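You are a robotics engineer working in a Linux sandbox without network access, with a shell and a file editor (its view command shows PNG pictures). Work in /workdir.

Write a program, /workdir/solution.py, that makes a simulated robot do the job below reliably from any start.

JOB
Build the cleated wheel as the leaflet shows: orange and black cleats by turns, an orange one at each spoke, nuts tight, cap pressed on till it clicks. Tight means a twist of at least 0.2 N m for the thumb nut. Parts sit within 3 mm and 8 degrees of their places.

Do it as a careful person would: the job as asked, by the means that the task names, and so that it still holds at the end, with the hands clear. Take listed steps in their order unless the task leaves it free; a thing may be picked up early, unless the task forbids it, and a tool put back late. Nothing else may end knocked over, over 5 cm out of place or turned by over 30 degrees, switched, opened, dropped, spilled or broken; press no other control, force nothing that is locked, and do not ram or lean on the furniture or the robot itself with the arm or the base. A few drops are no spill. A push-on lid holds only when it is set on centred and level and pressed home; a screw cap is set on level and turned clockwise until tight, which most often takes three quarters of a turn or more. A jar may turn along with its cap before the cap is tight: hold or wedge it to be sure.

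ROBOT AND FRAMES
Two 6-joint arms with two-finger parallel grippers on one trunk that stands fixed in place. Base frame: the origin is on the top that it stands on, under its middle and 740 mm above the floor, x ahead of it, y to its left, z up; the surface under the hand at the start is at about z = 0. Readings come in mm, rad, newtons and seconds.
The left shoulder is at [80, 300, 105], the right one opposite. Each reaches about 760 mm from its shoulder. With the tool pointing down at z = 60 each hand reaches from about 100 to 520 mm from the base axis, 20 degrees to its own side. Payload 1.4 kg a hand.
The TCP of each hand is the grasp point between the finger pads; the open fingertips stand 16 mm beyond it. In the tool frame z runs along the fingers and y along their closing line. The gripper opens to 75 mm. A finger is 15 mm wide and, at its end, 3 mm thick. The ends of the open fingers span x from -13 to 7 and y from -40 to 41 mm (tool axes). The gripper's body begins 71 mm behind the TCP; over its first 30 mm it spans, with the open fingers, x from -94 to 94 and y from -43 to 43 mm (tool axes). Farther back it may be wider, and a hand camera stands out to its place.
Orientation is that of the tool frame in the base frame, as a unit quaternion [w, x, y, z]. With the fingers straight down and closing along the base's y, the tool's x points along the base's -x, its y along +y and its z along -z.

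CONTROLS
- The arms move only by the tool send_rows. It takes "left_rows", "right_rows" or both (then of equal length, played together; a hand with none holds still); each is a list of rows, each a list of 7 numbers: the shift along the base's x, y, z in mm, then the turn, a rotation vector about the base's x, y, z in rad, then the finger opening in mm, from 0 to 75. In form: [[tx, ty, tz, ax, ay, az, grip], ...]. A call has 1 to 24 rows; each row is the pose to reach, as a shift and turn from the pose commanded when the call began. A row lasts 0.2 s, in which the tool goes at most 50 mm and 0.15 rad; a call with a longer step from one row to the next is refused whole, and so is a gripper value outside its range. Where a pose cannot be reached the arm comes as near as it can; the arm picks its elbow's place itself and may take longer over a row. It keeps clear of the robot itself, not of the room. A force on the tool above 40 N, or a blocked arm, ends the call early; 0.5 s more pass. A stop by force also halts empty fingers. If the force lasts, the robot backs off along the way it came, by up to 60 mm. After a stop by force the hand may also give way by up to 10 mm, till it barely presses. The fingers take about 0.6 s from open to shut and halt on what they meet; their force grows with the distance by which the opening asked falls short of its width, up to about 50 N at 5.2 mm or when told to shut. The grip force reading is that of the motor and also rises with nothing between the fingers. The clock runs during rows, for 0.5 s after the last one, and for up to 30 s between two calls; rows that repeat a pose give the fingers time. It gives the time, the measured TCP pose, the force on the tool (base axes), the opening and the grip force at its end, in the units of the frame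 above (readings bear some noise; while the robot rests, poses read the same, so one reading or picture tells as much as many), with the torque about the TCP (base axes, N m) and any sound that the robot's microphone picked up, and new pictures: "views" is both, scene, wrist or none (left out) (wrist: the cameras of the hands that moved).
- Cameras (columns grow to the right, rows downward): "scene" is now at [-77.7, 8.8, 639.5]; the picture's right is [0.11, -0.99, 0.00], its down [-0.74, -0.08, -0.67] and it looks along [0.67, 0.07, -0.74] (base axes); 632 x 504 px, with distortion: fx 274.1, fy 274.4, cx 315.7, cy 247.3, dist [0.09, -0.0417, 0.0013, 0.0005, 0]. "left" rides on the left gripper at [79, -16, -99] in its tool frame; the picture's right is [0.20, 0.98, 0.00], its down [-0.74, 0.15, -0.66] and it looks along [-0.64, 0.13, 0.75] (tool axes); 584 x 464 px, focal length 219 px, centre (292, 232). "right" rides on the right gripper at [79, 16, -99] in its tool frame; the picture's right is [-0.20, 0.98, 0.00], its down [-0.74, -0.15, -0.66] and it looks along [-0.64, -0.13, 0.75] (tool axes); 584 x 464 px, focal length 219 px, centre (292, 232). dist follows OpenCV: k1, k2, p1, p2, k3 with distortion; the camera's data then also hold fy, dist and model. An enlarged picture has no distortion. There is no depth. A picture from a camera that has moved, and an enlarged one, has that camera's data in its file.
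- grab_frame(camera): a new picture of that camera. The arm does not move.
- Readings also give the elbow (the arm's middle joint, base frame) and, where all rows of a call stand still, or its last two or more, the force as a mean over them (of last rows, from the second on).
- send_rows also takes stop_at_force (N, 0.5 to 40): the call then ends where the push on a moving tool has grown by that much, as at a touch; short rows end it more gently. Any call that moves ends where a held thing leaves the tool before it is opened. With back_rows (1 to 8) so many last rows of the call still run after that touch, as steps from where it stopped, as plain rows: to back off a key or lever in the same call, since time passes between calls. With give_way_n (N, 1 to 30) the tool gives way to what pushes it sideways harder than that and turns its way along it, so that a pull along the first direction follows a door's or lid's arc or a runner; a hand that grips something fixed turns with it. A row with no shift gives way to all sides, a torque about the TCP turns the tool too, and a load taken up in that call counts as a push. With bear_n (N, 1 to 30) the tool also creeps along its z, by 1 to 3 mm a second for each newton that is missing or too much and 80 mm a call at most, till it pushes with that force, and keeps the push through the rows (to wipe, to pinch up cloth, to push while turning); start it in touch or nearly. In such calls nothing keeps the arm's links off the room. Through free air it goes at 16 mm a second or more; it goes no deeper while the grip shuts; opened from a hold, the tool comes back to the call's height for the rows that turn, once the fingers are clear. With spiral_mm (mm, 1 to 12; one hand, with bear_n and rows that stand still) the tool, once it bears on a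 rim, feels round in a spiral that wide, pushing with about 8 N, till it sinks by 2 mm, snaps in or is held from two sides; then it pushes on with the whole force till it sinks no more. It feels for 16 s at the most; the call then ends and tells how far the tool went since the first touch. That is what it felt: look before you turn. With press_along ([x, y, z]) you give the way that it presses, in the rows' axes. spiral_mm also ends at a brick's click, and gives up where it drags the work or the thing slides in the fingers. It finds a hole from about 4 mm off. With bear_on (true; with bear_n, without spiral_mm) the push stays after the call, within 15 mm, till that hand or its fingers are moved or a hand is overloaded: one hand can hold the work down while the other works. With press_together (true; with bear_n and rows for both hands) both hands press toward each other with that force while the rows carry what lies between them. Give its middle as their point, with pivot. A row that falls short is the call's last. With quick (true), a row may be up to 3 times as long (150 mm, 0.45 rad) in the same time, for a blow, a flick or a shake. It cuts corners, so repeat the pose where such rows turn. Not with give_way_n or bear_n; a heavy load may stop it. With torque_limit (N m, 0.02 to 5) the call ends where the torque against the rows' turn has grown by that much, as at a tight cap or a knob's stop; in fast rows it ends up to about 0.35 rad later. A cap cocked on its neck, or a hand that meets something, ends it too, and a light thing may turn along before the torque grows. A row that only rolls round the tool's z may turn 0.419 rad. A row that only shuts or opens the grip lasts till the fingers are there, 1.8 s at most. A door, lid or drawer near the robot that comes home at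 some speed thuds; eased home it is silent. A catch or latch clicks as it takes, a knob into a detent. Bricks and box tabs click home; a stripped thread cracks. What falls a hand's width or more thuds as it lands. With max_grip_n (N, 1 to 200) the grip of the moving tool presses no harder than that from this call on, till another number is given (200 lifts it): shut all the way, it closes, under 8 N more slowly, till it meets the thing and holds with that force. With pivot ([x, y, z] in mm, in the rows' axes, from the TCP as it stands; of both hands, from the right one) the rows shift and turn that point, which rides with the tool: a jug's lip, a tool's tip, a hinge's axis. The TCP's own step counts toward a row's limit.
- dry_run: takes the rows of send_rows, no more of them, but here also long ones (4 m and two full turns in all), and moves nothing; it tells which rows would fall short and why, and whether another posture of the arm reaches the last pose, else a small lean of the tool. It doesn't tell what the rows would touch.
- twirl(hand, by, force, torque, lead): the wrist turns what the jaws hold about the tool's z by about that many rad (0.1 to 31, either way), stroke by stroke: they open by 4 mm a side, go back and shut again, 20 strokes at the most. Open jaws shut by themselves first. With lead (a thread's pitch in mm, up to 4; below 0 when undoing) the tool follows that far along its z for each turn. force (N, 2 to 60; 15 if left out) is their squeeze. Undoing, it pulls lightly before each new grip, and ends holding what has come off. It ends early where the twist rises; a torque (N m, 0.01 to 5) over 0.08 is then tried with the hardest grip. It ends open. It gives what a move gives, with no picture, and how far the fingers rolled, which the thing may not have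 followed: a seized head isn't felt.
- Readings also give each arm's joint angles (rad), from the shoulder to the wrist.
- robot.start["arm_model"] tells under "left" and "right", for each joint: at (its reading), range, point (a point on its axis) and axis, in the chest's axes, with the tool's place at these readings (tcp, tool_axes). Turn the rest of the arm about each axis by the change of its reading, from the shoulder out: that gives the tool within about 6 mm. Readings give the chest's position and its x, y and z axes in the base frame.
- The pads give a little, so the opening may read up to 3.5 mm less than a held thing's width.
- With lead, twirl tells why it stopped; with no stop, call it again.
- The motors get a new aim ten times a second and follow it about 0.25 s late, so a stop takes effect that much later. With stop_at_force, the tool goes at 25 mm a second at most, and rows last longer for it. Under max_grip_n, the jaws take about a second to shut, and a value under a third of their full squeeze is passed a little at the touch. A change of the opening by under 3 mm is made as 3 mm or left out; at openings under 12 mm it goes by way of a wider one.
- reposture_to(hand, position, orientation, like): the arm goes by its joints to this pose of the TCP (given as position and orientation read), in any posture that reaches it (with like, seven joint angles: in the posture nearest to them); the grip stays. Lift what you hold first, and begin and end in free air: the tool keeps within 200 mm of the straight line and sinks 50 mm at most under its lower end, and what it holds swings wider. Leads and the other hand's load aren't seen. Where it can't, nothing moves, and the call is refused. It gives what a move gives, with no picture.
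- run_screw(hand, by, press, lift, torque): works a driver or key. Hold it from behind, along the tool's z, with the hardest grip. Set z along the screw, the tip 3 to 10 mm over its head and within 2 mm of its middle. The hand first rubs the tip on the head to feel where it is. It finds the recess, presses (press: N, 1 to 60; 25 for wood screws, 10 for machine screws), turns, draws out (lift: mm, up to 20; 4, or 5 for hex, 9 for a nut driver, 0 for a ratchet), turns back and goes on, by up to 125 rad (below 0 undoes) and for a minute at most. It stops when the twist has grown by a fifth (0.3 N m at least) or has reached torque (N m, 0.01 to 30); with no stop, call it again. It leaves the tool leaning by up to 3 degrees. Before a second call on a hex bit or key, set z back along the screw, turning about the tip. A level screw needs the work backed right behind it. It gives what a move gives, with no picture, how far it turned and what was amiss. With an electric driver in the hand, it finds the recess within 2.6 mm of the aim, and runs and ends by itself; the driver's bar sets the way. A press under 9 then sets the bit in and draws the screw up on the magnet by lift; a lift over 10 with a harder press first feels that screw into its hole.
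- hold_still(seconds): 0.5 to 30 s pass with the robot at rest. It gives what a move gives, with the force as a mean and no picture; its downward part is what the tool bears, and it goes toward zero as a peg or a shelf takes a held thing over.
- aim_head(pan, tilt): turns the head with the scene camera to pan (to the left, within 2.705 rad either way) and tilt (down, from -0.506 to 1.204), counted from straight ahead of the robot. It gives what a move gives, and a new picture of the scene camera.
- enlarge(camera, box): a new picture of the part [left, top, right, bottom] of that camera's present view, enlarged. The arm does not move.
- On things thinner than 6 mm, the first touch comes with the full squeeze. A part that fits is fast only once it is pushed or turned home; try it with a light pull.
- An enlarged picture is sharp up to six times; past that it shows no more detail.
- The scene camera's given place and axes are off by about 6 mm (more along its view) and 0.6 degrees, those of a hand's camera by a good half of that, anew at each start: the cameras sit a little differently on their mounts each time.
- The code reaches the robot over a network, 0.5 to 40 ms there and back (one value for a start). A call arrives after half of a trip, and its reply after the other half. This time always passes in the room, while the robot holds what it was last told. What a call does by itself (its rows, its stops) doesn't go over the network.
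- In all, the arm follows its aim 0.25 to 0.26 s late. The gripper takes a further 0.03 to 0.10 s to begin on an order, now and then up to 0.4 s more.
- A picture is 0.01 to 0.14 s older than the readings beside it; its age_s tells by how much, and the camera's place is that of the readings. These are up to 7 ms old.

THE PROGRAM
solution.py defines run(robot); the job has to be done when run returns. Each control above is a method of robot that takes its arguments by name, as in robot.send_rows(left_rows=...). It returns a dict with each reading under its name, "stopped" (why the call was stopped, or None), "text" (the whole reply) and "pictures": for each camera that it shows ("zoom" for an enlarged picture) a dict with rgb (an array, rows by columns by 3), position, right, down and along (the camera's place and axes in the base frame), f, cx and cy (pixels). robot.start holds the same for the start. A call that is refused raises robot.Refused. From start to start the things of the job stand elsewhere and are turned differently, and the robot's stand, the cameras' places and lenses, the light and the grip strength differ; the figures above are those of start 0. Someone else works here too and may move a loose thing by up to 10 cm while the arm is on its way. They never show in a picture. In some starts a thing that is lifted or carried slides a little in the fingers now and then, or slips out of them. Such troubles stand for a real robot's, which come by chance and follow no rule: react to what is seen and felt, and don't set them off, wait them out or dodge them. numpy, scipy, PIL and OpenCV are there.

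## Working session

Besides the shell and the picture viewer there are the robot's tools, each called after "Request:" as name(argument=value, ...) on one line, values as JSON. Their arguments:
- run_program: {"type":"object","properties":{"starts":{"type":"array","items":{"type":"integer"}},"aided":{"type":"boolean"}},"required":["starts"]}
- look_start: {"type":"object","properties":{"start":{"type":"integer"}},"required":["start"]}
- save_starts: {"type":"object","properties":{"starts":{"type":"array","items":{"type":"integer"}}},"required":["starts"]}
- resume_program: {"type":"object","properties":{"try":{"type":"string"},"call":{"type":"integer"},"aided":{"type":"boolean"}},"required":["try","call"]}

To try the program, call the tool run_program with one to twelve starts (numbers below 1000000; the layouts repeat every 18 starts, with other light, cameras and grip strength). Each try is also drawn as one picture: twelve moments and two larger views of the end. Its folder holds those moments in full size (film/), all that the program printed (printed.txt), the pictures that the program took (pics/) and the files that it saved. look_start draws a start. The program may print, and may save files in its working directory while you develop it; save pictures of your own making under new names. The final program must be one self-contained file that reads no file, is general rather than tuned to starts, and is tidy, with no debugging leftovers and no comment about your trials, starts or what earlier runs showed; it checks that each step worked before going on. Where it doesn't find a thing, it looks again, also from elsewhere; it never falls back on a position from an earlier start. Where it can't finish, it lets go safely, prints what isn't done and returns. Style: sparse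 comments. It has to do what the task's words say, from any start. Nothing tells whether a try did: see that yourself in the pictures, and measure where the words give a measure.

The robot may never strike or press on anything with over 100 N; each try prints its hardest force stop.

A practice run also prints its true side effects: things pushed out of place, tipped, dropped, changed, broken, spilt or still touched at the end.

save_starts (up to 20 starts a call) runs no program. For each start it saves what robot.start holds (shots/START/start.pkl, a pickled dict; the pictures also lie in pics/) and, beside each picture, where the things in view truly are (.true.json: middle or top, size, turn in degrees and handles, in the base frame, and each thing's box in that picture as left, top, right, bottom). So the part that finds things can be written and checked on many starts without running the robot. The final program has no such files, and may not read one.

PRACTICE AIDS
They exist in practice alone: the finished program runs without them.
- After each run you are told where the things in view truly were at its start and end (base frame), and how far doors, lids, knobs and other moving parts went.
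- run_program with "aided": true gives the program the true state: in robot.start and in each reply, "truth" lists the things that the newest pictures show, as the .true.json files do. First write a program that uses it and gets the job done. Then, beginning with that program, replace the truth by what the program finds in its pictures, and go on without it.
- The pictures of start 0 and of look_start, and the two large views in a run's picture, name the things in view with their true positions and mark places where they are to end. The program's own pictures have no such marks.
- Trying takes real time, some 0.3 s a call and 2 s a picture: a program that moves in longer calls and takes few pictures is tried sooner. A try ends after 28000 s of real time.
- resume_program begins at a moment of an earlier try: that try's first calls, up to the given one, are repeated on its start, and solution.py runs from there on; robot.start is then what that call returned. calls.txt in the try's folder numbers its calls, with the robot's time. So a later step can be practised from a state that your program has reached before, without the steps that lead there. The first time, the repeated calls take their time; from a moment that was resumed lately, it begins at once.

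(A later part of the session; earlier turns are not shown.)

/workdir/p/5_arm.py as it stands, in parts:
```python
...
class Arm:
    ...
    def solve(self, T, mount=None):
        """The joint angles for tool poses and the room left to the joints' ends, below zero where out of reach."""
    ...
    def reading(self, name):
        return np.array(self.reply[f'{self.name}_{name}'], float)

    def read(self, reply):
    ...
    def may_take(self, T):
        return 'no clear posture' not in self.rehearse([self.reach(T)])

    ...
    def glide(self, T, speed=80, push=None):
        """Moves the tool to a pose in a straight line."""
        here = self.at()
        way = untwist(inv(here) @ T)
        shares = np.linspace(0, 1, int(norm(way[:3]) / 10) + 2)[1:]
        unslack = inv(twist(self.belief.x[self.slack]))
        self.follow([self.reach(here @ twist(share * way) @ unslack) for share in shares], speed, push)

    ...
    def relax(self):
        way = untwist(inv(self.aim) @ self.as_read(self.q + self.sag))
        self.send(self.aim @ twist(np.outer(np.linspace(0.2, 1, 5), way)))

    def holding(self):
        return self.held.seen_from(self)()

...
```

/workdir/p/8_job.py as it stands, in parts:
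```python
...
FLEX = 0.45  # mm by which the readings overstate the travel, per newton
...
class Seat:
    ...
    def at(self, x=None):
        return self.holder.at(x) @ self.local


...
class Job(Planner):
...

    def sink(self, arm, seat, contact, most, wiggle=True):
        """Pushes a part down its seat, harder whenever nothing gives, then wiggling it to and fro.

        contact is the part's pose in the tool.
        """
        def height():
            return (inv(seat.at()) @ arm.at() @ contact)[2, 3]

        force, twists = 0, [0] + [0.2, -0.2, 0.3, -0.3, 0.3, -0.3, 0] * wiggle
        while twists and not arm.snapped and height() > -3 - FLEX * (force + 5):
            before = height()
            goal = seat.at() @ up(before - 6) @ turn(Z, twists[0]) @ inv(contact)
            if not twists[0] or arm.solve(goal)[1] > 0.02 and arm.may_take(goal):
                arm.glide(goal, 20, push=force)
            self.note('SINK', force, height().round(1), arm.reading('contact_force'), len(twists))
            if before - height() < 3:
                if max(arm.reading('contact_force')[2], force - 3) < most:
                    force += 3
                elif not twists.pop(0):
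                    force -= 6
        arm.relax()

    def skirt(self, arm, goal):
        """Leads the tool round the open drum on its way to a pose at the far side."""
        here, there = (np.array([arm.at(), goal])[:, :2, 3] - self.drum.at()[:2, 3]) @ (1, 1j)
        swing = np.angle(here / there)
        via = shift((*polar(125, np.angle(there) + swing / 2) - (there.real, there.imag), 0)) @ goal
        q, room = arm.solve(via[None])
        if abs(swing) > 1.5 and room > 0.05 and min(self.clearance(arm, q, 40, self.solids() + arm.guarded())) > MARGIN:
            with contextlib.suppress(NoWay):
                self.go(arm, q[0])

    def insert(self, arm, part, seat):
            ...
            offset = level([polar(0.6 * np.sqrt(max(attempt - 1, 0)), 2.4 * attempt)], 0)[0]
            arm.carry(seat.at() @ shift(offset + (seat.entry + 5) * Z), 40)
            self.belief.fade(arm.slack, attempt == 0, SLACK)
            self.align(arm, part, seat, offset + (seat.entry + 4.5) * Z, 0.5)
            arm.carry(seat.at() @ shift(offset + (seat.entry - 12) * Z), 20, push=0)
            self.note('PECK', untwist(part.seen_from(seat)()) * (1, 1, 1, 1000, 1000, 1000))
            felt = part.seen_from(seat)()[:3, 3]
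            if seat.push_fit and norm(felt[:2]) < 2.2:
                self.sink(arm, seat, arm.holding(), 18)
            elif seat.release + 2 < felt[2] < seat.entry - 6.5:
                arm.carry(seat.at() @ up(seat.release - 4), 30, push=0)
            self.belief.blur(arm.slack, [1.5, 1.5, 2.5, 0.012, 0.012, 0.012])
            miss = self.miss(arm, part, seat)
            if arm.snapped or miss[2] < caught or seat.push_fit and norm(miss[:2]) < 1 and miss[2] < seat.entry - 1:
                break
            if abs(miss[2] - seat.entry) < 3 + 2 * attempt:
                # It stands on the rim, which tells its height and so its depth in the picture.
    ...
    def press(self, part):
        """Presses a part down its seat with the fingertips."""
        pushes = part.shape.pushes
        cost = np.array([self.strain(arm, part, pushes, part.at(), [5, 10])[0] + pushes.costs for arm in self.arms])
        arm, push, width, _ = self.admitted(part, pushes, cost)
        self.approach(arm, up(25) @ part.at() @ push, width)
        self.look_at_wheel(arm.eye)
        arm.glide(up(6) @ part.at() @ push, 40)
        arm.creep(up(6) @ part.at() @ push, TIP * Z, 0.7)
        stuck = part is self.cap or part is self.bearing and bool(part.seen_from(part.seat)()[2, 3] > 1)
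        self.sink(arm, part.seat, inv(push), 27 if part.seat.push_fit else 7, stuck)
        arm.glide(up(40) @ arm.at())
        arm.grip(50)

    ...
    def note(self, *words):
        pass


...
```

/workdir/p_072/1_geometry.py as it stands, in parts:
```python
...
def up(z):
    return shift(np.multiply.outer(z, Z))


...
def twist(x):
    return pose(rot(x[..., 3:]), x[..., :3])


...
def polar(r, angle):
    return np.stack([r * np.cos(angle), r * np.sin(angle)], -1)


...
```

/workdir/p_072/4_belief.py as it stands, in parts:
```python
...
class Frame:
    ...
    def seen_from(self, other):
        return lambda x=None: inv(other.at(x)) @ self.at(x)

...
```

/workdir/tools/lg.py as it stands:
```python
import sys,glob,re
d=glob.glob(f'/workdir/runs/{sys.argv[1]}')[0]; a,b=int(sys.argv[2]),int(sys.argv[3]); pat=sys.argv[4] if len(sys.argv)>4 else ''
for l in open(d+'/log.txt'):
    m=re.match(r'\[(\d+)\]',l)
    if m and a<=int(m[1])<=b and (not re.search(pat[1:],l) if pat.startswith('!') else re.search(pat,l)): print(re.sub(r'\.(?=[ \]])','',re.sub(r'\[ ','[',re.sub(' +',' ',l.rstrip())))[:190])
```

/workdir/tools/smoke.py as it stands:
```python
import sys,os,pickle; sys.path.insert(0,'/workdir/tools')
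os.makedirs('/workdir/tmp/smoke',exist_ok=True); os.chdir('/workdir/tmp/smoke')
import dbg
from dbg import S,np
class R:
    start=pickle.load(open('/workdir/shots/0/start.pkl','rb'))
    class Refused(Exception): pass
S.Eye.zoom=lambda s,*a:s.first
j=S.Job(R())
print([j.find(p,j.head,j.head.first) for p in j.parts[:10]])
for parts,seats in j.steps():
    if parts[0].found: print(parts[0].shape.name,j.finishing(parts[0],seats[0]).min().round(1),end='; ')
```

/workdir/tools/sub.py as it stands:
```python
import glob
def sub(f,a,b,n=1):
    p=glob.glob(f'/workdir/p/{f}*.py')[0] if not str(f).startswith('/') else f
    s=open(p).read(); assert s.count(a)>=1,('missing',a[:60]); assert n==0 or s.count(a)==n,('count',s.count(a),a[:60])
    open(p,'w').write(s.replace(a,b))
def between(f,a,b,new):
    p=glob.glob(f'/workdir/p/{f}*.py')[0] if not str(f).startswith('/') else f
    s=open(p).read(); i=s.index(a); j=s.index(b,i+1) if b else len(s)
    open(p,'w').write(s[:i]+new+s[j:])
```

```bash
cd /workdir; python3 - <<'E'
import glob,re
for d in sorted(glob.glob('runs/0[5-7]*')):
    try: L=open(d+'/log.txt').read().split('\n')
    except: continue
    on=False; out=[]; n=0
    for l in L:
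        if 'PLAN bearing' in l: on=True
        if 'PLAN cap' in l: on=False
        if on and 'SINK' in l: n+=1
        if on and 'SEATED' in l: out.append(f"{n}:{float(l.split('[')[2].split()[2]):.1f}"); n=0
    if out: print(d[5:],' '.join(out),end=' | ')
E
echo; sed -n 60,247p p/5_arm.py
```

```text
053_start11 17:1.2 17:0.1 | 053_start12 19:1.5 18:0.2 | 053_start13 30:9.6 18:0.1 | 053_start17 18:0.3 18:0.2 | 053_start9 18:1.4 17:0.0 | 055_start14 20:1.4 18:0.1 | 055_start15 19:0.4 19:0.2 | 055_start16 18:4.2 18:0.6 | 055_start19 20:10.6 19:10.2 18:0.6 19:-0.5 | 055_start23 16:0.3 18:0.2 | 058_start20 18:0.3 19:0.1 | 058_start23 18:2.8 18:-0.3 | 059_start100 18:0.4 18:0.3 | 059_start101 16:10.0 18:10.1 19:0.2 | 059_start102 18:1.7 19:0.2 | 059_start103 35:0.2 17:-0.0 | 059_start104 18:2.8 19:0.1 | 059_start105 20:1.1 18:0.4 | 059_start106 19:1.9 19:0.3 | 059_start107 16:1.6 17:0.3 | 061_start108 17:0.5 11:0.2 18:-0.1 | 061_start109 18:2.4 18:0.2 | 061_start110 19:4.0 18:-0.1 | 061_start111 19:0.0 16:0.0 | 061_start113 17:2.1 17:0.2 | 061_start114 19:0.6 18:0.4 | 061_start115 19:2.4 10:0.4 18:-0.8 | 061_start116 19:4.4 20:0.0 | 063_start112 22:2.4 21:0.3 | 067_start119 21:0.2 15:0.2 19:0.1 | 067_start121 36:0.2 20:-0.0 | 067_start130 23:2.5 21:0.2 | 067_start135 18:0.2 19:0.1 | 068_start118 20:1.1 21:0.4 | 068_start122 21:0.2 11:-0.1 | 068_start123 20:5.1 15:0.0 10:0.1 | 068_start124 19:10.6 22:10.8 21:10.7 21:10.8 0:10.9 23:0.1 | 068_start125 22:0.9 10:0.5 | 068_start126 21:4.8 21:0.2 | 068_start127 20:1.0 20:0.3 | 068_start128 21:0.7 10:0.4 | 068_start129 20:1.9 22:0.0 | 070_start126 22:10.1 23:0.5 | 071_start120 22:10.3 20:7.5 21:0.1 | 071_start131 20:0.1 10:0.1 | 071_start132 22:5.8 16:0.3 10:-0.3 | 071_start133 22:1.1 20:-0.0 | 071_start134 21:1.8 21:0.3 | 071_start136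 20:0.4 10:0.2 | 071_start137 22:5.0 21:0.1 | 071_start138 21:10.6 20:10.1 19:10.3 20:0.4 | 071_start139 20:0.6 9:0.1 | 071_start140 19:6.2 22:0.5 | 073_start228 22:0.6 11:0.2 | 073_start233 20:1.5 19:0.1 | 078_start233 20:1.7 21:0.5 | 079_start237 20:0.9 10:0.4 | 079_start241 21:0.2 10:0.1 | 079_start242 20:11.2 19:11.0 20:11.1 21:11.0 0:10.7 21:10.4 20:0.4 | 079_start246 21:3.6 21:0.3 | 
    def solve(self, T, mount=None):
        """The joint angles for tool poses and the room left to the joints' ends, below zero where out of reach."""
        T = inv(self.mount.at() if mount is None else mount) @ T
        x, y, z = np.moveaxis(T[..., :3, 3] - T[..., :3, :3] @ TCP_FROM_WRIST, -1, 0)
        azimuth = np.arctan2(y, x)
        M = turn(Z, -azimuth) @ T @ turn(Y, -np.pi / 2)
        pitch = np.arctan2(-M[..., 2, 0], M[..., 0, 0])
        yaw, roll = np.arcsin(np.clip(M[..., 1, 0], -1, 1)), np.arctan2(-M[..., 1, 2], M[..., 1, 1])
        r, h = np.hypot(x, y) - 20 - 74 * np.cos(pitch), z + 74 * np.sin(pitch)
        upper, fore, span = 264, np.hypot(245, 60), np.clip(np.hypot(r, h), 20, 516)
        shoulder = np.arctan2(r, h) - np.arccos((upper ** 2 + span ** 2 - fore ** 2) / (2 * upper * span))
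        bend = np.arccos((span ** 2 - upper ** 2 - fore ** 2) / (2 * upper * fore))
        elbow = bend + np.arctan2(60, 245)
        q = np.stack([azimuth * self.sign, shoulder, elbow, pitch - shoulder - elbow + np.pi / 2,
                      np.pi / 2 - yaw * self.sign, roll * self.sign], -1)
        as_read = q - self.error(q, self.belief.x)
        return q, np.minimum(np.minimum(as_read - LOW, HIGH - as_read).min(-1), bend - 0.3)

    def reach(self, T):
        """The joint angles for a tool pose, leaned or else shifted outward by as little as the joints' ends allow."""
        outward = unit((T[:3, 3] - self.base) * (1, 1, 0))
        for shifts in ([0], np.arange(5, 150, 10)):
            out, lean = lattice(shifts, np.arange(0, 1.2, 0.03)).T
            R = rot(np.outer(lean, np.cross(outward, Z))) @ T[:3, :3]
            q, room = self.solve(pose(R, T[:3, 3] + np.outer(out, outward)))
            if room.max() > 0.012:
                return q[np.argmax(room > 0.012)]
        raise Trouble(f'the {self.name} arm cannot reach')

    def dread(self, q):
        """How near the postures are to those at which something went wrong."""
        return sum((np.exp(-6 * ((q - bad) ** 2).sum(-1)) for bad in self.mishaps), np.zeros(len(q)))

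    def error(self, q, x):
        """By how much the true joint angles exceed their readings."""
        lever = np.concatenate([0 * q[..., :1], np.sin(np.cumsum(q[..., 1:4], -1)), np.cos(q[..., 4:])], -1)
        return x[..., self.offsets] + (BEND + x[..., self.bends]) * lever

    def joints(self, x=None):
        return self.q + self.error(self.q, self.belief.x if x is None else x) - np.eye(6)[0] * self.play * BACKLASH

    def at(self, x=None):
        x = self.belief.x if x is None else x
        return self.chain(self.joints(x), self.mount.at(x))[-1] @ twist(x[..., self.slack])

    def balls(self, q, opening):
        """Centres and radii of balls that cover the fingers, the hand, the wrist, the forearm and, last, the upper arm."""
        frames = self.chain(q)
        centres = [apply(frames[-1], P) for P in (finger_balls(opening), HAND_BALLS[:, :3])]
        links = [WRIST_BALLS, FOREARM_BALLS, UPPER_ARM_BALLS]
        centres += [apply(frame, balls[:, :3]) for frame, balls in zip(frames[3:0:-1], links)]
        return np.concatenate(centres, -2), np.vstack([FINGER_BALLS, FINGER_BALLS, HAND_BALLS, *links])[:, 3]

    def guarded(self):
        """The solids that the robot keeps the hand out of, counting it as wide open."""
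        return [(self.mount.at() @ shift(-self.base) @ T, size) for T, size in GUARDED]

    def fingers(self):
        gap = self.reading('opening') / 2
        return [pose(np.array([X, Z, side * Y]).T, side * gap * Y) for side in (1, -1)]

    def reading(self, name):
        return np.array(self.reply[f'{self.name}_{name}'], float)

    def read(self, reply):
        self.reply.update({key: value for key, value in reply.items() if key != 'pictures'})
        self.snapped |= 'snap' in reply['text']
        rounded = self.as_read(np.delete(self.reading('joint angles'), 2))
        q = self.solve(pose(rounded[:3, :3], self.reading('position')), shift(self.base))[0]
        if self.q is not None:
            self.play = np.clip(self.play + (q - self.q)[0] / BACKLASH, -1, 1)
            self.belief.fade(self.slack, 0.985 * np.exp(-norm(q - self.q)), SLACK)
        self.q = q

    def rows(self, poses):
        turns = rotvec(poses[:, :3, :3] @ self.aim[:3, :3].T)
        for last, this in zip(turns, turns[1:]):
            if norm(this - last) > np.pi:
                this -= 2 * np.pi * unit(this)
        return {f'{self.name}_rows': np.c_[(poses - self.aim)[:, :3, 3], turns, [self.opening] * len(poses)].tolist()}

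    def send(self, poses, **options):
        path = [self.aim]
        for T in poses:
            last = path[-1]
            step, swing = (T - last)[:3, 3], rotvec(T[:3, :3] @ last[:3, :3].T)
            pieces = int(max(norm(step) / 48, norm(swing) / (0.4 if options.get('quick') else 0.125))) + 1
            path += [pose(rot(swing * k) @ last[:3, :3], last[:3, 3] + step * k) for k in np.arange(1, pieces + 1) / pieces]
        for first in range(1, len(path), 20):
            part = np.array(path[first:first + 20])
            reply = self.robot.send_rows(**self.rows(part), **options)
            self.read(reply)
            self.aim = part[-1]
            why = reply['stopped'] or ', '.join(words for words in ('out of reach', 'leant on something') if words in reply['text'])
            if why:
                self.resume()
                raise Trouble(f'the {self.name} arm stopped: {why}')

    def yielding(self, q, force, moment=(0, 0, 0)):
        """How far the joints give under a force and moment on the TCP."""
        frames = self.chain(q)
        return np.array([(F[:3, :3] @ axis) @ (np.cross((frames[-1] - F)[:3, 3], force) + 1000 * np.array(moment))
                         for F, axis in zip(frames, self.axes())]) / STIFFNESS

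    def droop(self, q, push=0):
        return self.sag + self.yielding(q, Z * ((self.held.shape.weight if self.held else 0) - push))

    def resume(self):
        """After a stop the robot has changed the commanded pose; this makes it a known one again."""
        self.aim = self.as_read(self.q - self.yielding(self.q, self.reading('contact_force'), self.reading('moment')))
        for rise in (0, 20, 50):
            q = self.reach(up(rise) @ self.at())
            aim = self.as_read(q - self.error(q, self.belief.x) + self.sag)
            quaternion = np.roll(Rotation.from_matrix(aim[:3, :3]).as_quat(), 1)
            with contextlib.suppress(self.robot.Refused):
                self.read(self.robot.reposture_to(hand=self.name, position=aim[:3, 3].tolist(), orientation=quaternion.tolist(),
                                                  like=self.reading('joint angles').tolist()))
                self.aim = aim
                return

    def commands(self, waypoints, speed=200, push=0, rate=0.55):
        """The poses to ask for on a way through joint waypoints, leading each joint by its friction."""
        start = self.joints()
        q = dense([start, *waypoints], 12)
        T = self.chain(q)[-1]
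        steps = untwist(inv(T[:-1]) @ T[1:])
        rows = np.r_[0, np.cumsum(5 * np.maximum(norm(steps[:, :3], axis=1) / speed, norm(steps[:, 3:], axis=1) / rate) + 1e-9)]
        n = np.arange(int(rows[-1]) + 3)
        pace = np.cumsum(np.minimum(np.minimum(n, n[::-1]) + 1, 3))
        q = np.array([np.interp(pace / pace[-1] * rows[-1], rows, joint) for joint in q.T]).T
        way = np.clip(np.diff(q, axis=0, prepend=[start]) / 1e-4, -1, 1)
        return self.as_read(np.clip(q - self.error(q, self.belief.x) + self.droop(q[-1], push) + FRICTION * way, LOW, HIGH))

    def rehearse(self, waypoints):
        """What the robot has to say against a way."""
        poses = self.commands(waypoints)
        try:
            return self.robot.dry_run(**self.rows(poses[np.linspace(0, len(poses) - 1, 24).astype(int)]))['text']
        except self.robot.Refused:
            return 'would fall short'

    def may_take(self, T):
        return 'no clear posture' not in self.rehearse([self.reach(T)])

    def follow(self, waypoints, speed=200, push=None, rate=0.55):
        """Moves through joint waypoints. push is a downward force, where the tool is in touch."""
        self.send(self.commands(waypoints, speed, push or 0, rate), quick=rate > 0.6)
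        if push is None:
            self.sag = np.clip(self.sag + 0.12 * np.clip(waypoints[-1] - self.joints(), -0.02, 0.02), -0.06, 0.06)

    def glide(self, T, speed=80, push=None):
        """Moves the tool to a pose in a straight line."""
        here = self.at()
        way = untwist(inv(here) @ T)
        shares = np.linspace(0, 1, int(norm(way[:3]) / 10) + 2)[1:]
        unslack = inv(twist(self.belief.x[self.slack]))
        self.follow([self.reach(here @ twist(share * way) @ unslack) for share in shares], speed, push)

    def creep(self, T, point, tolerance):
        """Edges the tool toward a pose till a point of it is within the tolerance sideways.

        Every command lands a little off, so each joint is led up to its breakaway in small steps.
        """
        unslack = inv(twist(self.belief.x[self.slack]))
        lead = np.zeros(6)
        for _ in range(12):
            here = self.at()
            gap = (apply(T, point) - apply(here, point))[0]
            if norm(gap[:2]) < tolerance and abs(gap[2]) < 2.5:
                break
            step = self.solve(shift(gap * (1, 1, abs(gap[2]) > 2)) @ here @ unslack)[0] - self.joints()
            way = np.sign(step) * (abs(step) > tolerance / 600)
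            lead = np.where(lead * way > 0, lead + 0.15 * way * np.maximum(abs(lead), 1), 0.45 * way)
            self.send([self.as_read(self.q + self.droop(self.q) + 0.6 * step + lead * FRICTION)])

    def relax(self):
        way = untwist(inv(self.aim) @ self.as_read(self.q + self.sag))
        self.send(self.aim @ twist(np.outer(np.linspace(0.2, 1, 5), way)))

    def holding(self):
        return self.held.seen_from(self)()

    def carry(self, T, speed=80, push=None):
        self.glide(T @ inv(self.holding()), speed, push)

    def grip(self, opening, force=200):
        self.opening = float(np.clip(opening, 0, 75))
        self.send([self.aim] * 3, max_grip_n=force)
```

```bash
cd /workdir; python3 - <<'E'
import sys; sys.path.insert(0,'tools')
from sub import *
between(8,"    def sink(self","    def skirt(",'''    def sink(self, arm, part, seat, contact, most, wiggles=11):
        """Pushes a part down its seat, harder whenever nothing gives, and then once more while wiggling it.

        contact is the part's pose in the tool.
        """
        def height():
            return (inv(seat.at()) @ arm.at() @ contact)[2, 3]

        force = n = 0
        while n <= wiggles and not arm.snapped and height() > -3 - FLEX * (force + 5):
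            before = height()
            sway = np.r_[polar(4 * (part is self.bearing), 2.4 * n), 0, 0, 0, 0.25 * (-1) ** n] * (0 < n < wiggles)
            goal = seat.at() @ up(before - 6) @ twist(sway) @ inv(contact)
            if not sway.any() or arm.solve(goal)[1] > 0.02 and arm.may_take(goal):
                arm.glide(goal, 20, push=force)
            self.note('SINK', force, height().round(1), arm.reading('contact_force'), n)
            if before - height() < 3:
                harder = max(arm.reading('contact_force')[2], force - 3) < most
                force = force + 3 * harder if harder or n else 6
                n += n > 0 or not harder
        arm.relax()

''')
sub(8,"self.sink(arm, seat, arm.holding(), 18)","self.sink(arm, part, seat, arm.holding(), 18)")
sub(8,"""        stuck = part is self.cap or part is self.bearing and bool(part.seen_from(part.seat)()[2, 3] > 1)
        self.sink(arm, part.seat, inv(push), 27 if part.seat.push_fit else 7, stuck)
""","""        stuck = part is self.cap or part is self.bearing and part.seen_from(part.seat)()[2, 3] > 1
        self.sink(arm, part, part.seat, inv(push), 27 if part.seat.push_fit else 7, 11 * stuck)
""")
E
cat tools/mkres.sh; for d in 079_start242 071_start138 068_start124; do grep -B400 "PLAN bearing" runs/$d/log.txt | grep "CHECKPOINT" | head -3|tr '\n' ' '; grep -m2 "PLAN bearing" runs/$d/log.txt; done; grep -n "def polar" -A3 p/1_geometry.py
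```

```text
#!/bin/bash
sed "s/RUN/$1/; s/CALL/$2/; s/COUNT/${3:-99}/" /workdir/tools/res.py > /workdir/solution.py
[1201] CHECKPOINT  1201 cpu 285 [1254] CHECKPOINT FALLEN 1254 cpu 303 [1386] CHECKPOINT  1386 cpu 308 [1485] PLAN bearing 1.73 left 2 20.0 [ 0.  0. 50.  0.  0. 20.]
[1564] PLAN bearing 0.64 right 0 0.0 [ 0.  0. 50.  0.  0. 20.]
[751] CHECKPOINT  751 cpu 55 [838] CHECKPOINT  838 cpu 59 [928] CHECKPOINT  928 cpu 62 [934] PLAN bearing 2.24 left 2 20.0 [ 0.  0. 50.  0.  0. 20.]
[986] PLAN bearing 1.94 left 2 20.0 [ 0.  0. 50.  0.  0. 20.]
[727] CHECKPOINT  727 cpu 58 [813] CHECKPOINT  813 cpu 61 [907] CHECKPOINT  907 cpu 64 [913] PLAN bearing 1.79 left 2 20.0 [ 0.  0. 50.  0.  0. 20.]
[991] PLAN bearing 0.52 right 0 0.0 [ 0.  0. 50.  0.  0. 20.]
79:def polar(r, angle):
80-    return np.stack([r * np.cos(angle), r * np.sin(angle)], -1)
81-
82-
```

```bash
cd /workdir; ls runs/079_start242/ck | sort -n | tail -5; cat tools/res.py; python3 tools/smoke.py 2>&1 | tail -3; bash tools/mkres.sh 071_start138 928 2
```

```text
1254.pkl
1386.pkl
1479.pkl
1756.pkl
1804.pkl
import sys,os,re; sys.path.insert(0,'/workdir/tools')
def run(robot):
    import dbg
    from dbg import S,log,np,K,cv2
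    @dbg.guard
    def main(r):
        job=dbg.restore('/workdir/runs/RUN/ck/CALL.pkl',r); dbg.rest(job,COUNT)
        job.park_both()
        job.head.whole(); log('DONE'); print('DONE')
    main(robot)
[True, True, True, False, False, True, True, True, True, False]
drum 0.8; thumb nut 0.6; bearing 0.7; cap 0.6; 
```

Request:
resume_program(try="071_start138", call=928)

```text
start 138: the program ran to its end; ended at 1284 s after 322 calls; force stops 1, the hardest at 40 N; side effects: none; picture: runs/080_start138/film.png
truly, at the start (base frame, mm): wheel drum middle [229.0, 211.0, 23.0], turned -86.0 degrees; tall cleat middle [156.0, -224.0, 27.0], turned -66.0 degrees; low cleat middle [196.0, -316.0, 27.0], turned -66.0 degrees; tall cleat middle [176.0, -270.0, 27.0], turned -66.0 degrees; low cleat middle [216.0, -361.0, 27.0], turned -66.0 degrees; tall cleat middle [202.0, -204.0, 27.0], turned -66.0 degrees; low cleat middle [242.0, -295.0, 27.0], turned -66.0 degrees; tall cleat middle [222.0, -250.0, 27.0], turned -66.0 degrees; low cleat middle [262.0, -341.0, 27.0], turned -66.0 degrees; tall cleat middle [247.0, -184.0, 27.0], turned -66.0 degrees; low cleat middle [288.0, -275.0, 27.0], turned -66.0 degrees; tall cleat middle [267.0, -230.0, 27.0], turned -66.0 degrees; low cleat middle [308.0, -321.0, 27.0], turned -66.0 degrees; clamp plate middle [195.0, 391.0, 8.0], turned -89.0 degrees; flanged bearing middle [513.0, 319.0, 11.0], turned -73.0 degrees; thumb nut middle [436.0, -327.0, 13.0], turned -74.0 degrees
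truly, at the end (base frame, mm): wheel drum middle [275.0, -75.0, 58.0], turned -89.0 degrees; tall cleat middle [353.0, -74.0, 58.0], turned 0.0 degrees; low cleat middle [209.0, -38.0, 58.0], turned 151.0 degrees; tall cleat middle [236.0, -8.0, 58.0], turned 117.0 degrees; low cleat middle [274.0, 0.0, 58.0], turned 90.0 degrees; tall cleat middle [197.0, -76.0, 58.0], turned -180.0 degrees; low cleat middle [210.0, -113.0, 58.0], turned -149.0 degrees; tall cleat middle [237.0, -143.0, 58.0], turned -120.0 degrees; low cleat middle [339.0, -37.0, 58.0], turned 34.0 degrees; tall cleat middle [315.0, -143.0, 58.0], turned -61.0 degrees; low cleat middle [275.0, -150.0, 58.0], turned -89.0 degrees; tall cleat middle [314.0, -7.0, 58.0], turned 60.0 degrees; clamp plate middle [275.0, -76.0, 89.0], turned 150.0 degrees; flanged bearing middle [275.0, -75.0, 96.0], turned -110.0 degrees; thumb nut middle [227.0, -75.0, 98.0], turned -138.0 degrees; thumb nut middle [299.0, -117.0, 98.0], turned -51.0 degrees
DONE
```

```bash
cd /workdir; python3 tools/lg.py 080_start138 900 1400 "PLAN|TROUBLE|PECK|SINK|RIM|SEATED|send_rows" | cut -c1-170 | head -120
```

```text
[934] PLAN bearing 2.24 left 2 20.0 [0 0 50 0 0 20]
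[947] send_rows ['stopped in row 4 (left hand): the held thing left the tool; the commanded pose is now the measured one'] stopped in row 4 (left hand): the held thing le
[948] TROUBLE the left arm stopped: stopped in row 4 (left hand): the held thing left the tool; the commanded pose is now the measured one
[987] PLAN bearing 7.2 left 17 75.0 [0 0 50 0 0 20]
[1010] PLAN bearing 3.1 left 5 42.0 [0 0 50 0 0 20]
[1067] PECK [0.15 -0.18 32.62 9.41 -9.43 -2.04]
[1068] SINK 0 32.4 [-1.9 3.2 2.7] 0
[1069] SINK 3 31.1 [-2.2 2.3 7.7] 0
[1070] SINK 6 29.8 [-1.5 0.9 8.4] 0
[1071] SINK 9 27.7 [-1.1 2.8 12.7] 0
[1072] SINK 12 25.2 [-2.9 1.7 15 ] 0
[1073] SINK 15 21.1 [-1.6 3.4 16.6] 0
[1074] SINK 15 16.9 [-1.1 2.2 16.5] 0
[1075] SINK 15 13.8 [-1.1 3.3 16.6] 0
[1076] SINK 15 11.5 [-1.6 2.5 16.9] 0
[1077] SINK 18 4.2 [-1.3 2.4 19.2] 0
[1078] SINK 18 0.2 [-1 4.2 21.8] 0
[1079] SINK 18 0.0 [-3.7 4.5 22.2] 0
[1081] SINK 6 9.1 [-2.7 2.6 10.7] 1
[1083] SINK 9 9.0 [-0.5 2.4 9.4] 2
[1085] SINK 12 8.0 [-2.1 1 14 ] 3
[1087] SINK 15 5.6 [1.9 2.2 14.3] 4
[1089] SINK 18 3.3 [-1.1 0.9 19 ] 5
[1091] SINK 18 2.0 [0 2.8 19.1] 6
[1093] SINK 18 -1.2 [0.4 -1.9 15.5] 7
[1095] SINK 18 -3.2 [0.3 0.2 18.2] 7
[1097] SINK 18 -4.7 [-0.9 3.7 19.4] 8
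[1099] SINK 18 -3.3 [-2.4 -0.4 18.6] 9
[1101] SINK 18 -2.4 [0.5 3.3 18.4] 10
[1102] SINK 18 -2.2 [-1.9 0.3 18.9] 11
[1110] SEATED [-0.19 -0.09 10.17 0.67 -1.52 -0.01]
[1115] PLAN bearing 0.59 right 0 0.0 [0 0 50 0 0 20]
[1128] SINK 0 10.6 [-1.3 0.6 1.6] 0
[1129] SINK 0 10.2 [-2.2 1.1 6.6] 0
[1130] SINK 3 9.3 [-2.2 0.2 9.5] 0
[1131] SINK 6 8.9 [-3.1 0.4 14.1] 0
[1132] SINK 9 8.5 [-2.8 0.7 15.2] 0
[1133] SINK 12 6.7 [-3 0.2 16.2] 0
[1134] SINK 15 4.9 [-1.7 -0.7 20 ] 0
[1135] SINK 18 -0.6 [-2.7 0.4 20.4] 0
[1136] SINK 18 -4.5 [-2.3 -0.5 22.2] 0
[1137] SINK 18 -6.1 [-0.9 0.2 25.7] 0
[1138] SINK 21 -6.5 [-1.8 0.4 28.9] 0
[1140] SINK 6 -0.9 [-1.9 -2 13.3] 1
[1140] SINK 9 -0.9 [-1.9 -2 13.3] 2
[1142] SINK 12 -1.3 [-1.9 1.2 18.8] 3
[1142] SINK 15 -1.3 [-1.9 1.2 18.8] 4
[1144] SINK 18 -1.5 [0.8 0.6 22.4] 5
[1144] SINK 21 -1.5 [0.8 0.6 22.4] 6
[1146] SINK 24 -6.4 [1.9 -1.5 25.2] 7
[1148] send_rows ['stopped in row 4 (right hand): the force on the tool passed its limit at 40 N (the readings are from after the stop); the commanded pose is now the mea
[1149] TROUBLE the right arm stopped: stopped in row 4 (right hand): the force on the tool passed its limit at 40 N (the readings are from after the stop); the commanded 
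[1155] SEATED [0.07 0.28 -0.24 0.41 -1.34 -0.01]
[1158] PLAN bearing 0.53 right 0 0.0 [0 0 50 0 0 20]
[1165] SINK 0 3.6 [1.2 1.1 -0.4] 0
[1166] SINK 0 1.1 [1.7 0.5 1.8] 0
[1167] SINK 3 0.0 [0.2 -0.7 7.6] 0
[1168] SINK 6 -0.1 [-0.3 -0.3 11 ] 0
[1169] SINK 9 -0.7 [1.1 -1.2 15.5] 0
[1170] SINK 12 -1.0 [1.5 -0.1 18 ] 0
[1171] SINK 15 -1.2 [2 -0.6 20.3] 0
[1172] SINK 18 -2.2 [1.3 -1.2 22.2] 0
[1173] SINK 21 -4.1 [0.6 -0.1 25.8] 0
[1174] SINK 24 -6.6 [0.2 -0.5 28.6] 0
[1180] SEATED [0.13 0.37 0.25 0.48 -1.14 -0.01]
[1185] PLAN cap 1.8 left 2 20.0 [0 0 50 0 0 20]
[1234] PECK [-0.1 1.28 7.41 10.82 -14.09 -3.1 ]
[1235] SINK 0 7.3 [-1.5 1.7 0.7] 0
[1236] send_rows ['heard: snap'] None
[1236] SINK 3 -0.3 [-0.1 0 4.4] 0
[1245] SEATED [-0.02 0.13 0.03 0.51 -0.21 0 ]
```

```bash
cd /workdir; python3 - <<'E'
import sys; sys.path.insert(0,'tools')
from sub import *
sub(8,"harder = max(arm.reading('contact_force')[2], force - 3) < most","harder = max(arm.reading('contact_force')[2], force + (3 if n else -3)) < most")
E
bash tools/mkres.sh 079_start242 1479 2
```

```text
(no output)
```

Request:
resume_program(try="079_start242", call=1479)

```text
start 242: the program ran to its end; ended at 1937 s after 319 calls; force stops 0; side effects: none; picture: runs/081_start242/film.png
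truly, at the start (base frame, mm): wheel drum middle [223.0, 218.0, 23.0], turned -88.0 degrees; tall cleat middle [205.0, -206.0, 27.0], turned -89.0 degrees; low cleat middle [206.0, -306.0, 27.0], turned -89.0 degrees; tall cleat middle [205.0, -256.0, 27.0], turned -89.0 degrees; low cleat middle [206.0, -356.0, 27.0], turned -89.0 degrees; tall cleat middle [255.0, -206.0, 27.0], turned -89.0 degrees; low cleat middle [256.0, -306.0, 27.0], turned -89.0 degrees; tall cleat middle [255.0, -256.0, 27.0], turned -89.0 degrees; low cleat middle [256.0, -356.0, 27.0], turned -89.0 degrees; tall cleat middle [305.0, -205.0, 27.0], turned -89.0 degrees; low cleat middle [306.0, -305.0, 27.0], turned -89.0 degrees; tall cleat middle [305.0, -255.0, 27.0], turned -89.0 degrees; low cleat middle [306.0, -355.0, 27.0], turned -89.0 degrees; clamp plate middle [389.0, 438.0, 8.0], turned -83.0 degrees; flanged bearing middle [448.0, 328.0, 11.0], turned -118.0 degrees; thumb nut middle [385.0, -366.0, 13.0], turned -56.0 degrees
truly, at the end (base frame, mm): wheel drum middle [275.0, -75.0, 58.0], turned 151.0 degrees; tall cleat middle [235.0, -8.0, 58.0], turned 121.0 degrees; low cleat middle [209.0, -38.0, 58.0], turned 152.0 degrees; tall cleat middle [197.0, -76.0, 58.0], turned -178.0 degrees; low cleat middle [340.0, -37.0, 58.0], turned 30.0 degrees; tall cleat middle [353.0, -74.0, 58.0], turned 0.0 degrees; low cleat middle [210.0, -114.0, 58.0], turned -149.0 degrees; tall cleat middle [314.0, -7.0, 58.0], turned 60.0 degrees; low cleat middle [274.0, 0.0, 58.0], turned 93.0 degrees; tall cleat middle [315.0, -143.0, 58.0], turned -59.0 degrees; low cleat middle [275.0, -150.0, 58.0], turned -90.0 degrees; tall cleat middle [237.0, -143.0, 58.0], turned -119.0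 degrees; low cleat middle [340.0, -112.0, 58.0], turned -30.0 degrees; clamp plate middle [275.0, -76.0, 89.0], turned 150.0 degrees; flanged bearing middle [275.0, -75.0, 96.0], turned 144.0 degrees; thumb nut middle [299.0, -117.0, 98.0], turned -13.0 degrees
DONE
```

```bash
cd /workdir; python3 tools/lg.py 081_start242 900 2400 "PLAN|TROUBLE|PECK|SINK|RIM|SEATED|send_rows" | cut -c1-170 | head -120; bash tools/mkres.sh 068_start124 907 2
```

```text
[1485] PLAN bearing 1.73 left 2 20.0 [0 0 50 0 0 20]
[1533] PECK [0.35 0.81 31.66 7.67 -11.51 0.36]
[1534] SINK 0 31.3 [0.4 2.1 1.2] 0
[1535] SINK 3 29.3 [-0.1 -0.8 5.6] 0
[1536] SINK 6 27.7 [0.1 1 8.1] 0
[1537] SINK 9 25.0 [-0.9 -0.8 9.1] 0
[1538] SINK 12 17.7 [-0.6 1.2 10.1] 0
[1539] SINK 12 14.3 [-0.7 -0.8 11 ] 0
[1540] SINK 12 8.8 [-0.8 0.4 13.5] 0
[1541] SINK 12 8.9 [-1.1 0.5 13.4] 0
[1542] SINK 15 7.6 [-0.9 0.7 17.5] 0
[1543] SINK 18 7.2 [-1.9 1.6 19.5] 0
[1545] SINK 6 9.1 [-2.3 0.7 6.9] 1
[1547] SINK 9 9.0 [0.8 0.1 7.4] 2
[1549] SINK 12 8.0 [-1.8 1.3 14.9] 3
[1551] SINK 15 7.1 [-0.1 0.4 15.5] 4
[1553] SINK 15 6.6 [-2.6 2.6 14.9] 5
[1555] SINK 15 6.7 [-0.5 2.2 16.4] 6
[1557] SINK 15 6.7 [-0.6 0.7 16.7] 7
[1559] SINK 15 6.2 [-0.6 1.2 18.9] 8
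[1561] SINK 15 5.9 [-1.2 0.4 18.4] 9
[1563] SINK 15 4.0 [1.2 -0.3 13.4] 10
[1564] SINK 15 2.3 [-1.3 0.7 17 ] 11
[1572] SEATED [0.19 -0.21 11.18 -0.21 0.95 -0 ]
[1577] PLAN bearing 0.64 right 0 0.0 [0 0 50 0 0 20]
[1583] SINK 0 11.3 [1 1 0.5] 0
[1584] SINK 0 11.2 [-0.7 1.4 4.2] 0
[1585] SINK 3 10.8 [-1.4 0.4 6.3] 0
[1586] SINK 6 10.1 [-2.3 1.4 10.3] 0
[1587] SINK 9 9.8 [-1.6 1.1 14 ] 0
[1588] SINK 12 9.2 [-1 1.7 16.1] 0
[1589] SINK 15 8.8 [-2.3 1.2 20.5] 0
[1590] SINK 18 6.6 [-1.6 1.5 22.5] 0
[1591] SINK 21 3.9 [-2.2 0.8 25.4] 0
[1592] SINK 24 3.5 [-1 0.4 29.3] 0
[1594] SINK 6 9.6 [-1.5 -2.1 11.8] 1
[1594] SINK 9 9.6 [-1.5 -2.1 11.8] 2
[1596] SINK 12 8.9 [-2.1 0.9 19.1] 3
[1596] SINK 15 8.9 [-2.1 0.9 19.1] 4
[1598] SINK 18 9.1 [1.8 1.2 19.3] 5
[1598] SINK 21 9.1 [1.8 1.2 19.3] 6
[1600] SINK 24 4.1 [2.1 -1.8 23.5] 7
[1602] SINK 24 3.8 [0.4 -0.6 26 ] 7
[1602] SINK 24 3.8 [0.4 -0.6 26 ] 8
[1604] SINK 24 3.1 [-2.6 -1.2 25.8] 9
[1604] SINK 24 3.1 [-2.6 -1.2 25.8] 10
[1605] SINK 24 3.4 [-2.6 0.6 26.7] 11
[1611] SEATED [0.24 -0.2 10.66 0.06 0.91 0 ]
[1614] PLAN bearing 0.63 right 0 0.0 [0 0 50 0 0 20]
[1625] SINK 0 11.3 [0.6 1.1 0.5] 0
[1626] SINK 0 10.9 [-1.6 -0.3 6 ] 0
[1627] SINK 3 10.2 [-1.4 0.5 10.2] 0
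[1628] SINK 6 9.7 [-1.6 1.1 11.4] 0
[1629] SINK 9 9.5 [-2 0 14.7] 0
[1630] SINK 12 9.2 [-1.7 0 16.6] 0
[1631] SINK 15 8.8 [-2 0.6 20 ] 0
[1632] SINK 18 6.4 [-2.5 0.9 21.7] 0
[1633] SINK 21 3.6 [-2.2 1 24.2] 0
[1634] SINK 24 3.1 [-2.7 0.5 29.3] 0
[1636] SINK 6 9.5 [-2.5 -1.1 12.3] 1
[1636] SINK 9 9.5 [-2.5 -1.1 12.3] 2
[1638] SINK 12 9.0 [-1.9 1.2 17.9] 3
[1638] SINK 15 9.0 [-1.9 1.2 17.9] 4
[1640] SINK 18 8.8 [0.6 -0.4 19.6] 5
[1640] SINK 21 8.8 [0.6 -0.4 19.6] 6
[1642] SINK 24 4.0 [1.5 -2 23.8] 7
[1644] SINK 24 3.8 [2.3 -0.9 24.4] 7
[1644] SINK 24 3.8 [2.3 -0.9 24.4] 8
[1646] SINK 24 3.3 [-2.6 -2.4 26.8] 9
[1646] SINK 24 3.3 [-2.6 -2.4 26.8] 10
[1647] SINK 24 3.3 [-1.3 1 26.8] 11
[1653] SEATED [0.27 -0.21 10.64 0.46 0.83 -0 ]
[1656] PLAN bearing 0.63 right 0 0.0 [0 0 50 0 0 20]
[1661] SINK 0 11.4 [-0.8 0 1.1] 0
[1662] SINK 0 11.0 [-2.4 1 5.3] 0
[1663] SINK 3 10.5 [-1.9 0.5 9.7] 0
[1664] SINK 6 10.0 [-1.5 1.2 12 ] 0
[1665] SINK 9 9.6 [-2.1 1.3 13.7] 0
[1666] SINK 12 9.2 [-0.5 1.1 17 ] 0
[1667] SINK 15 8.7 [-0.9 0.1 20.4] 0
[1668] SINK 18 6.3 [-1.7 1.3 22.8] 0
[1669] SINK 21 3.8 [-2.4 0.8 25.6] 0
[1670] SINK 24 3.3 [-1.8 0.9 30.8] 0
[1672] SINK 6 9.7 [-1.7 -2.1 11.2] 1
[1672] SINK 9 9.7 [-1.7 -2.1 11.2] 2
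[1674] SINK 12 8.9 [-3 1.9 17.9] 3
[1674] SINK 15 8.9 [-3 1.9 17.9] 4
[1676] SINK 18 9.0 [0.1 0 19.1] 5
[1676] SINK 21 9.0 [0.1 0 19.1] 6
[1678] SINK 24 4.2 [0.8 -2 22.1] 7
[1680] SINK 24 3.7 [2.1 -2.1 26 ] 7
[1680] SINK 24 3.7 [2.1 -2.1 26 ] 8
[1682] SINK 24 3.1 [-1.8 -1.2 26.9] 9
[1682] SINK 24 3.1 [-1.8 -1.2 26.9] 10
[1683] SINK 24 3.7 [-1.4 0.7 27.8] 11
[1689] SEATED [0.28 -0.21 10.58 0.73 0.76 -0.01]
[1689] TROUBLE the bearing does not go home
[1695] SEATED [0.32 -0.16 10.68 0.84 1 0 ]
[1698] PLAN bearing 0.63 right 0 0.0 [0 0 50 0 0 20]
[1705] SINK 0 11.7 [-0.6 0.2 0.6] 0
[1706] SINK 0 10.9 [-0.1 -1.7 6.1] 0
[1707] SINK 3 10.4 [0.6 -1.4 9.1] 0
[1708] SINK 6 9.2 [0 -1.4 11.6] 0
[1709] SINK 9 5.7 [0.1 -0.1 11.9] 0
[1710] SINK 9 2.2 [0.4 -0.9 10.5] 0
[1711] SINK 9 -0.2 [0.3 -1.3 12.1] 0
[1712] SINK 12 -1.0 [1.8 -0.7 18.1] 0
[1713] SINK 15 -1.4 [0.9 -1.7 22.3] 0
[1714] SINK 18 -3.0 [1.3 -1 22.4] 0
[1715] SINK 21 -6.0 [1.4 -1.1 25.6] 0
[1716] SINK 24 -6.5 [0.9 -2.6 27.4] 0
[1716] SINK 6 -6.5 [0.9 -2.6 27.4] 1
[1718] SINK 6 -0.5 [-1.1 -0.6 11.3] 2
[1720] SINK 9 -0.8 [0.8 0.4 12.1] 3
[1722] SINK 12 -1.3 [-1.1 -3.4 14.3] 4
[1722] SINK 15 -1.3 [-1.1 -3.4 14.3] 5
[1724] SINK 18 -2.6 [-0.6 -0.4 21.9] 6
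[1724] SINK 21 -2.6 [-0.6 -0.4 21.9] 7
[1726] SINK 24 -4.4 [-1.5 1.7 24.2] 8
[1726] SINK 24 -4.4 [-1.5 1.7 24.2] 9
```

Request:
resume_program(try="068_start124", call=907)

```text
start 124: the program ran to its end; ended at 1233 s after 270 calls; force stops 0; side effects: none; picture: runs/082_start124/film.png
truly, at the start (base frame, mm): wheel drum middle [274.0, 223.0, 23.0], turned -103.0 degrees; tall cleat middle [236.0, -192.0, 27.0], turned -90.0 degrees; low cleat middle [236.0, -292.0, 27.0], turned -90.0 degrees; tall cleat middle [236.0, -242.0, 27.0], turned -90.0 degrees; low cleat middle [236.0, -342.0, 27.0], turned -90.0 degrees; tall cleat middle [286.0, -192.0, 27.0], turned -90.0 degrees; low cleat middle [286.0, -292.0, 27.0], turned -90.0 degrees; tall cleat middle [286.0, -242.0, 27.0], turned -90.0 degrees; low cleat middle [286.0, -342.0, 27.0], turned -90.0 degrees; tall cleat middle [336.0, -192.0, 27.0], turned -90.0 degrees; low cleat middle [336.0, -292.0, 27.0], turned -90.0 degrees; tall cleat middle [336.0, -242.0, 27.0], turned -90.0 degrees; low cleat middle [336.0, -342.0, 27.0], turned -90.0 degrees; clamp plate middle [254.0, 463.0, 8.0], turned -80.0 degrees; flanged bearing middle [309.0, 340.0, 11.0], turned -96.0 degrees; thumb nut middle [282.0, -443.0, 13.0], turned -106.0 degrees
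truly, at the end (base frame, mm): wheel drum middle [275.0, -75.0, 58.0], turned -90.0 degrees; tall cleat middle [315.0, -8.0, 58.0], turned 59.0 degrees; low cleat middle [209.0, -113.0, 58.0], turned -150.0 degrees; tall cleat middle [196.0, -75.0, 58.0], turned -180.0 degrees; tall cleat middle [353.0, -76.0, 58.0], turned -1.0 degrees; low cleat middle [275.0, -150.0, 58.0], turned -90.0 degrees; tall cleat middle [236.0, -143.0, 58.0], turned -118.0 degrees; low cleat middle [275.0, -1.0, 58.0], turned 90.0 degrees; tall cleat middle [236.0, -8.0, 58.0], turned 121.0 degrees; low cleat middle [210.0, -38.0, 58.0], turned 151.0 degrees; tall cleat middle [313.0, -144.0, 58.0], turned -64.0 degrees; low cleat middle [340.0, -38.0, 58.0], turned 30.0 degrees; clamp plate middle [275.0, -75.0, 89.0], turned 150.0 degrees; flanged bearing middle [275.0, -75.0, 96.0], turned 164.0 degrees; thumb nut middle [299.0, -33.0, 98.0], turned 172.0 degrees; thumb nut middle [227.0, -75.0, 98.0], turned -175.0 degrees
DONE
```

```bash
cd /workdir; python3 tools/lg.py 082_start124 900 2400 "PLAN|TROUBLE|PECK|SINK|RIM|SEATED|send_rows" | cut -c1-170 | head -120; cp safe_072.py solution.py
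```

```text
[913] PLAN bearing 1.79 left 2 20.0 [0 0 50 0 0 20]
[944] PECK [0.02 0.47 31.65 8.52 -14.65 1.27]
[945] SINK 0 31.3 [-0.2 0.6 1.2] 0
[946] SINK 3 30.9 [-1 0.2 4.6] 0
[947] SINK 6 27.9 [0 1.8 7 ] 0
[948] SINK 9 25.8 [0.6 1.7 10.3] 0
[949] SINK 12 20.1 [0 -0.1 13.3] 0
[950] SINK 12 12.0 [0.6 1 11.7] 0
[951] SINK 12 9.8 [0.4 0.5 13.6] 0
[952] SINK 15 8.5 [-1 0.4 17.5] 0
[953] SINK 18 8.0 [-1.3 0.2 21.6] 0
[955] SINK 6 9.4 [-2.3 0.5 6.3] 1
[957] SINK 9 9.5 [1 -0.2 9.5] 2
[959] SINK 12 8.5 [-2 2.1 12.7] 3
[961] SINK 15 8.3 [0.7 -0.6 16.6] 4
[963] SINK 15 8.2 [-1.3 2.1 15.8] 5
[965] SINK 15 8.4 [-1.7 1.6 16.4] 6
[967] SINK 15 8.2 [-0.3 1.3 15.5] 7
[969] SINK 15 7.8 [-2 2.1 18.9] 8
[971] SINK 15 5.4 [-1.9 0.4 14.6] 9
[973] SINK 15 5.4 [0.6 -0.8 16.9] 10
[974] SINK 15 4.5 [-2.4 0.9 15 ] 11
[982] SEATED [-0.06 -0.39 10.86 0.6 -0.22 0 ]
[987] PLAN bearing 0.52 right 0 0.0 [0 0 50 0 0 20]
[997] SINK 0 11.0 [-0.1 0.2 3.1] 0
[998] SINK 0 11.0 [0.6 -0.2 7.4] 0
[999] SINK 3 10.3 [-0.1 -1.5 6.8] 0
[1000] SINK 6 9.9 [0.1 -0.6 11.9] 0
[1001] SINK 9 9.5 [1 -0.6 14.4] 0
[1002] SINK 12 8.9 [0.3 -0.7 17.2] 0
[1003] SINK 15 8.4 [-0.4 -1.4 20.6] 0
[1004] SINK 18 6.9 [0.8 -0.5 22.4] 0
[1005] SINK 21 3.8 [0.4 -0.6 24.9] 0
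[1006] SINK 21 3.3 [0.6 -1.3 26.4] 0
[1007] SINK 24 2.6 [0.9 -1.7 30.2] 0
[1009] SINK 6 9.6 [0.8 -2.8 13.9] 1
[1011] SINK 9 9.8 [0.1 -0.4 11.4] 2
[1013] SINK 12 9.0 [-1 0.7 13.4] 3
[1015] SINK 15 8.1 [-0.3 0.3 16.7] 4
[1017] SINK 18 7.8 [0.5 1.3 20.7] 5
[1019] SINK 21 6.5 [0 -1.3 23 ] 6
[1019] SINK 24 6.5 [0 -1.3 23 ] 7
[1021] SINK 24 5.0 [1 0.1 26 ] 8
[1021] SINK 24 5.0 [1 0.1 26 ] 9
[1023] SINK 24 2.8 [0.4 0 27.2] 10
[1024] SINK 24 2.6 [0.5 -0.8 27.6] 11
[1030] SEATED [-0.07 -0.44 10.93 0.72 0.06 0.01]
[1033] PLAN bearing 0.52 right 0 0.0 [0 0 50 0 0 20]
[1038] SINK 0 11.2 [-0.3 0.4 1.9] 0
[1039] SINK 0 11.3 [0.8 -0.5 4.5] 0
[1040] SINK 3 10.2 [1.1 0.7 7.1] 0
[1041] SINK 6 9.7 [-0.3 0 9.9] 0
[1042] SINK 9 9.5 [1.1 -0.2 15.6] 0
[1043] SINK 12 8.7 [0 -0.7 17.1] 0
[1044] SINK 15 8.3 [0.4 -1.2 20.5] 0
[1045] SINK 18 6.8 [0.8 -1.3 22.2] 0
[1046] SINK 21 4.0 [-0.2 -0.4 24.3] 0
[1047] SINK 24 2.5 [0 -1.2 29.1] 0
[1049] SINK 6 9.4 [-0.3 -4 16 ] 1
[1051] SINK 9 9.2 [0.3 -0.2 10.7] 2
[1053] SINK 12 8.7 [-0.3 -0.4 13.8] 3
[1055] SINK 15 7.8 [-1.1 -1.3 17.4] 4
[1057] SINK 18 7.3 [-2 -1.2 19.4] 5
[1059] SINK 21 -2.1 [-1 -2.7 18.7] 6
[1061] SINK 21 -3.5 [-2 -2.9 23.6] 6
[1061] SINK 24 -3.5 [-2 -2.9 23.6] 7
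[1063] SINK 24 -7.7 [-0.8 0.5 26.2] 8
[1065] SINK 24 -8.1 [1.7 -2.3 30.1] 8
[1065] SINK 24 -8.1 [1.7 -2.3 30.1] 9
[1067] SINK 24 -7.7 [2.2 -2.2 27.4] 10
[1068] SINK 24 -7.7 [1.2 -4.3 28 ] 11
[1074] SEATED [-0.13 -0.5 0.63 0.56 0.4 0.01]
[1077] PLAN cap 1.17 right 0 0.0 [0 0 50 0 0 20]
[1082] TROUBLE the cap is not where it was
[1123] PLAN cap 1.85 left 2 20.0 [0 0 50 0 0 20]
[1156] PECK [0.31 -0.26 7.75 9.34 -9.85 0.15]
[1157] SINK 0 1.6 [-1.1 1.7 0.1] 0
[1158] SINK 0 1.3 [0.9 0.3 6.4] 0
[1159] SINK 3 0.6 [-0.1 0.9 7.7] 0
[1160] SINK 6 0.1 [0.4 0.3 11.8] 0
[1161] SINK 9 -0.2 [-0.2 0.7 12.9] 0
[1162] SINK 12 -0.8 [-0.9 0.4 14.9] 0
[1163] send_rows ['heard: snap'] None
[1163] SINK 15 -2.1 [-1.3 -0.4 18.7] 0
[1172] SEATED [-0.19 -0.04 -0.02 0.46 -0.45 0 ]
```

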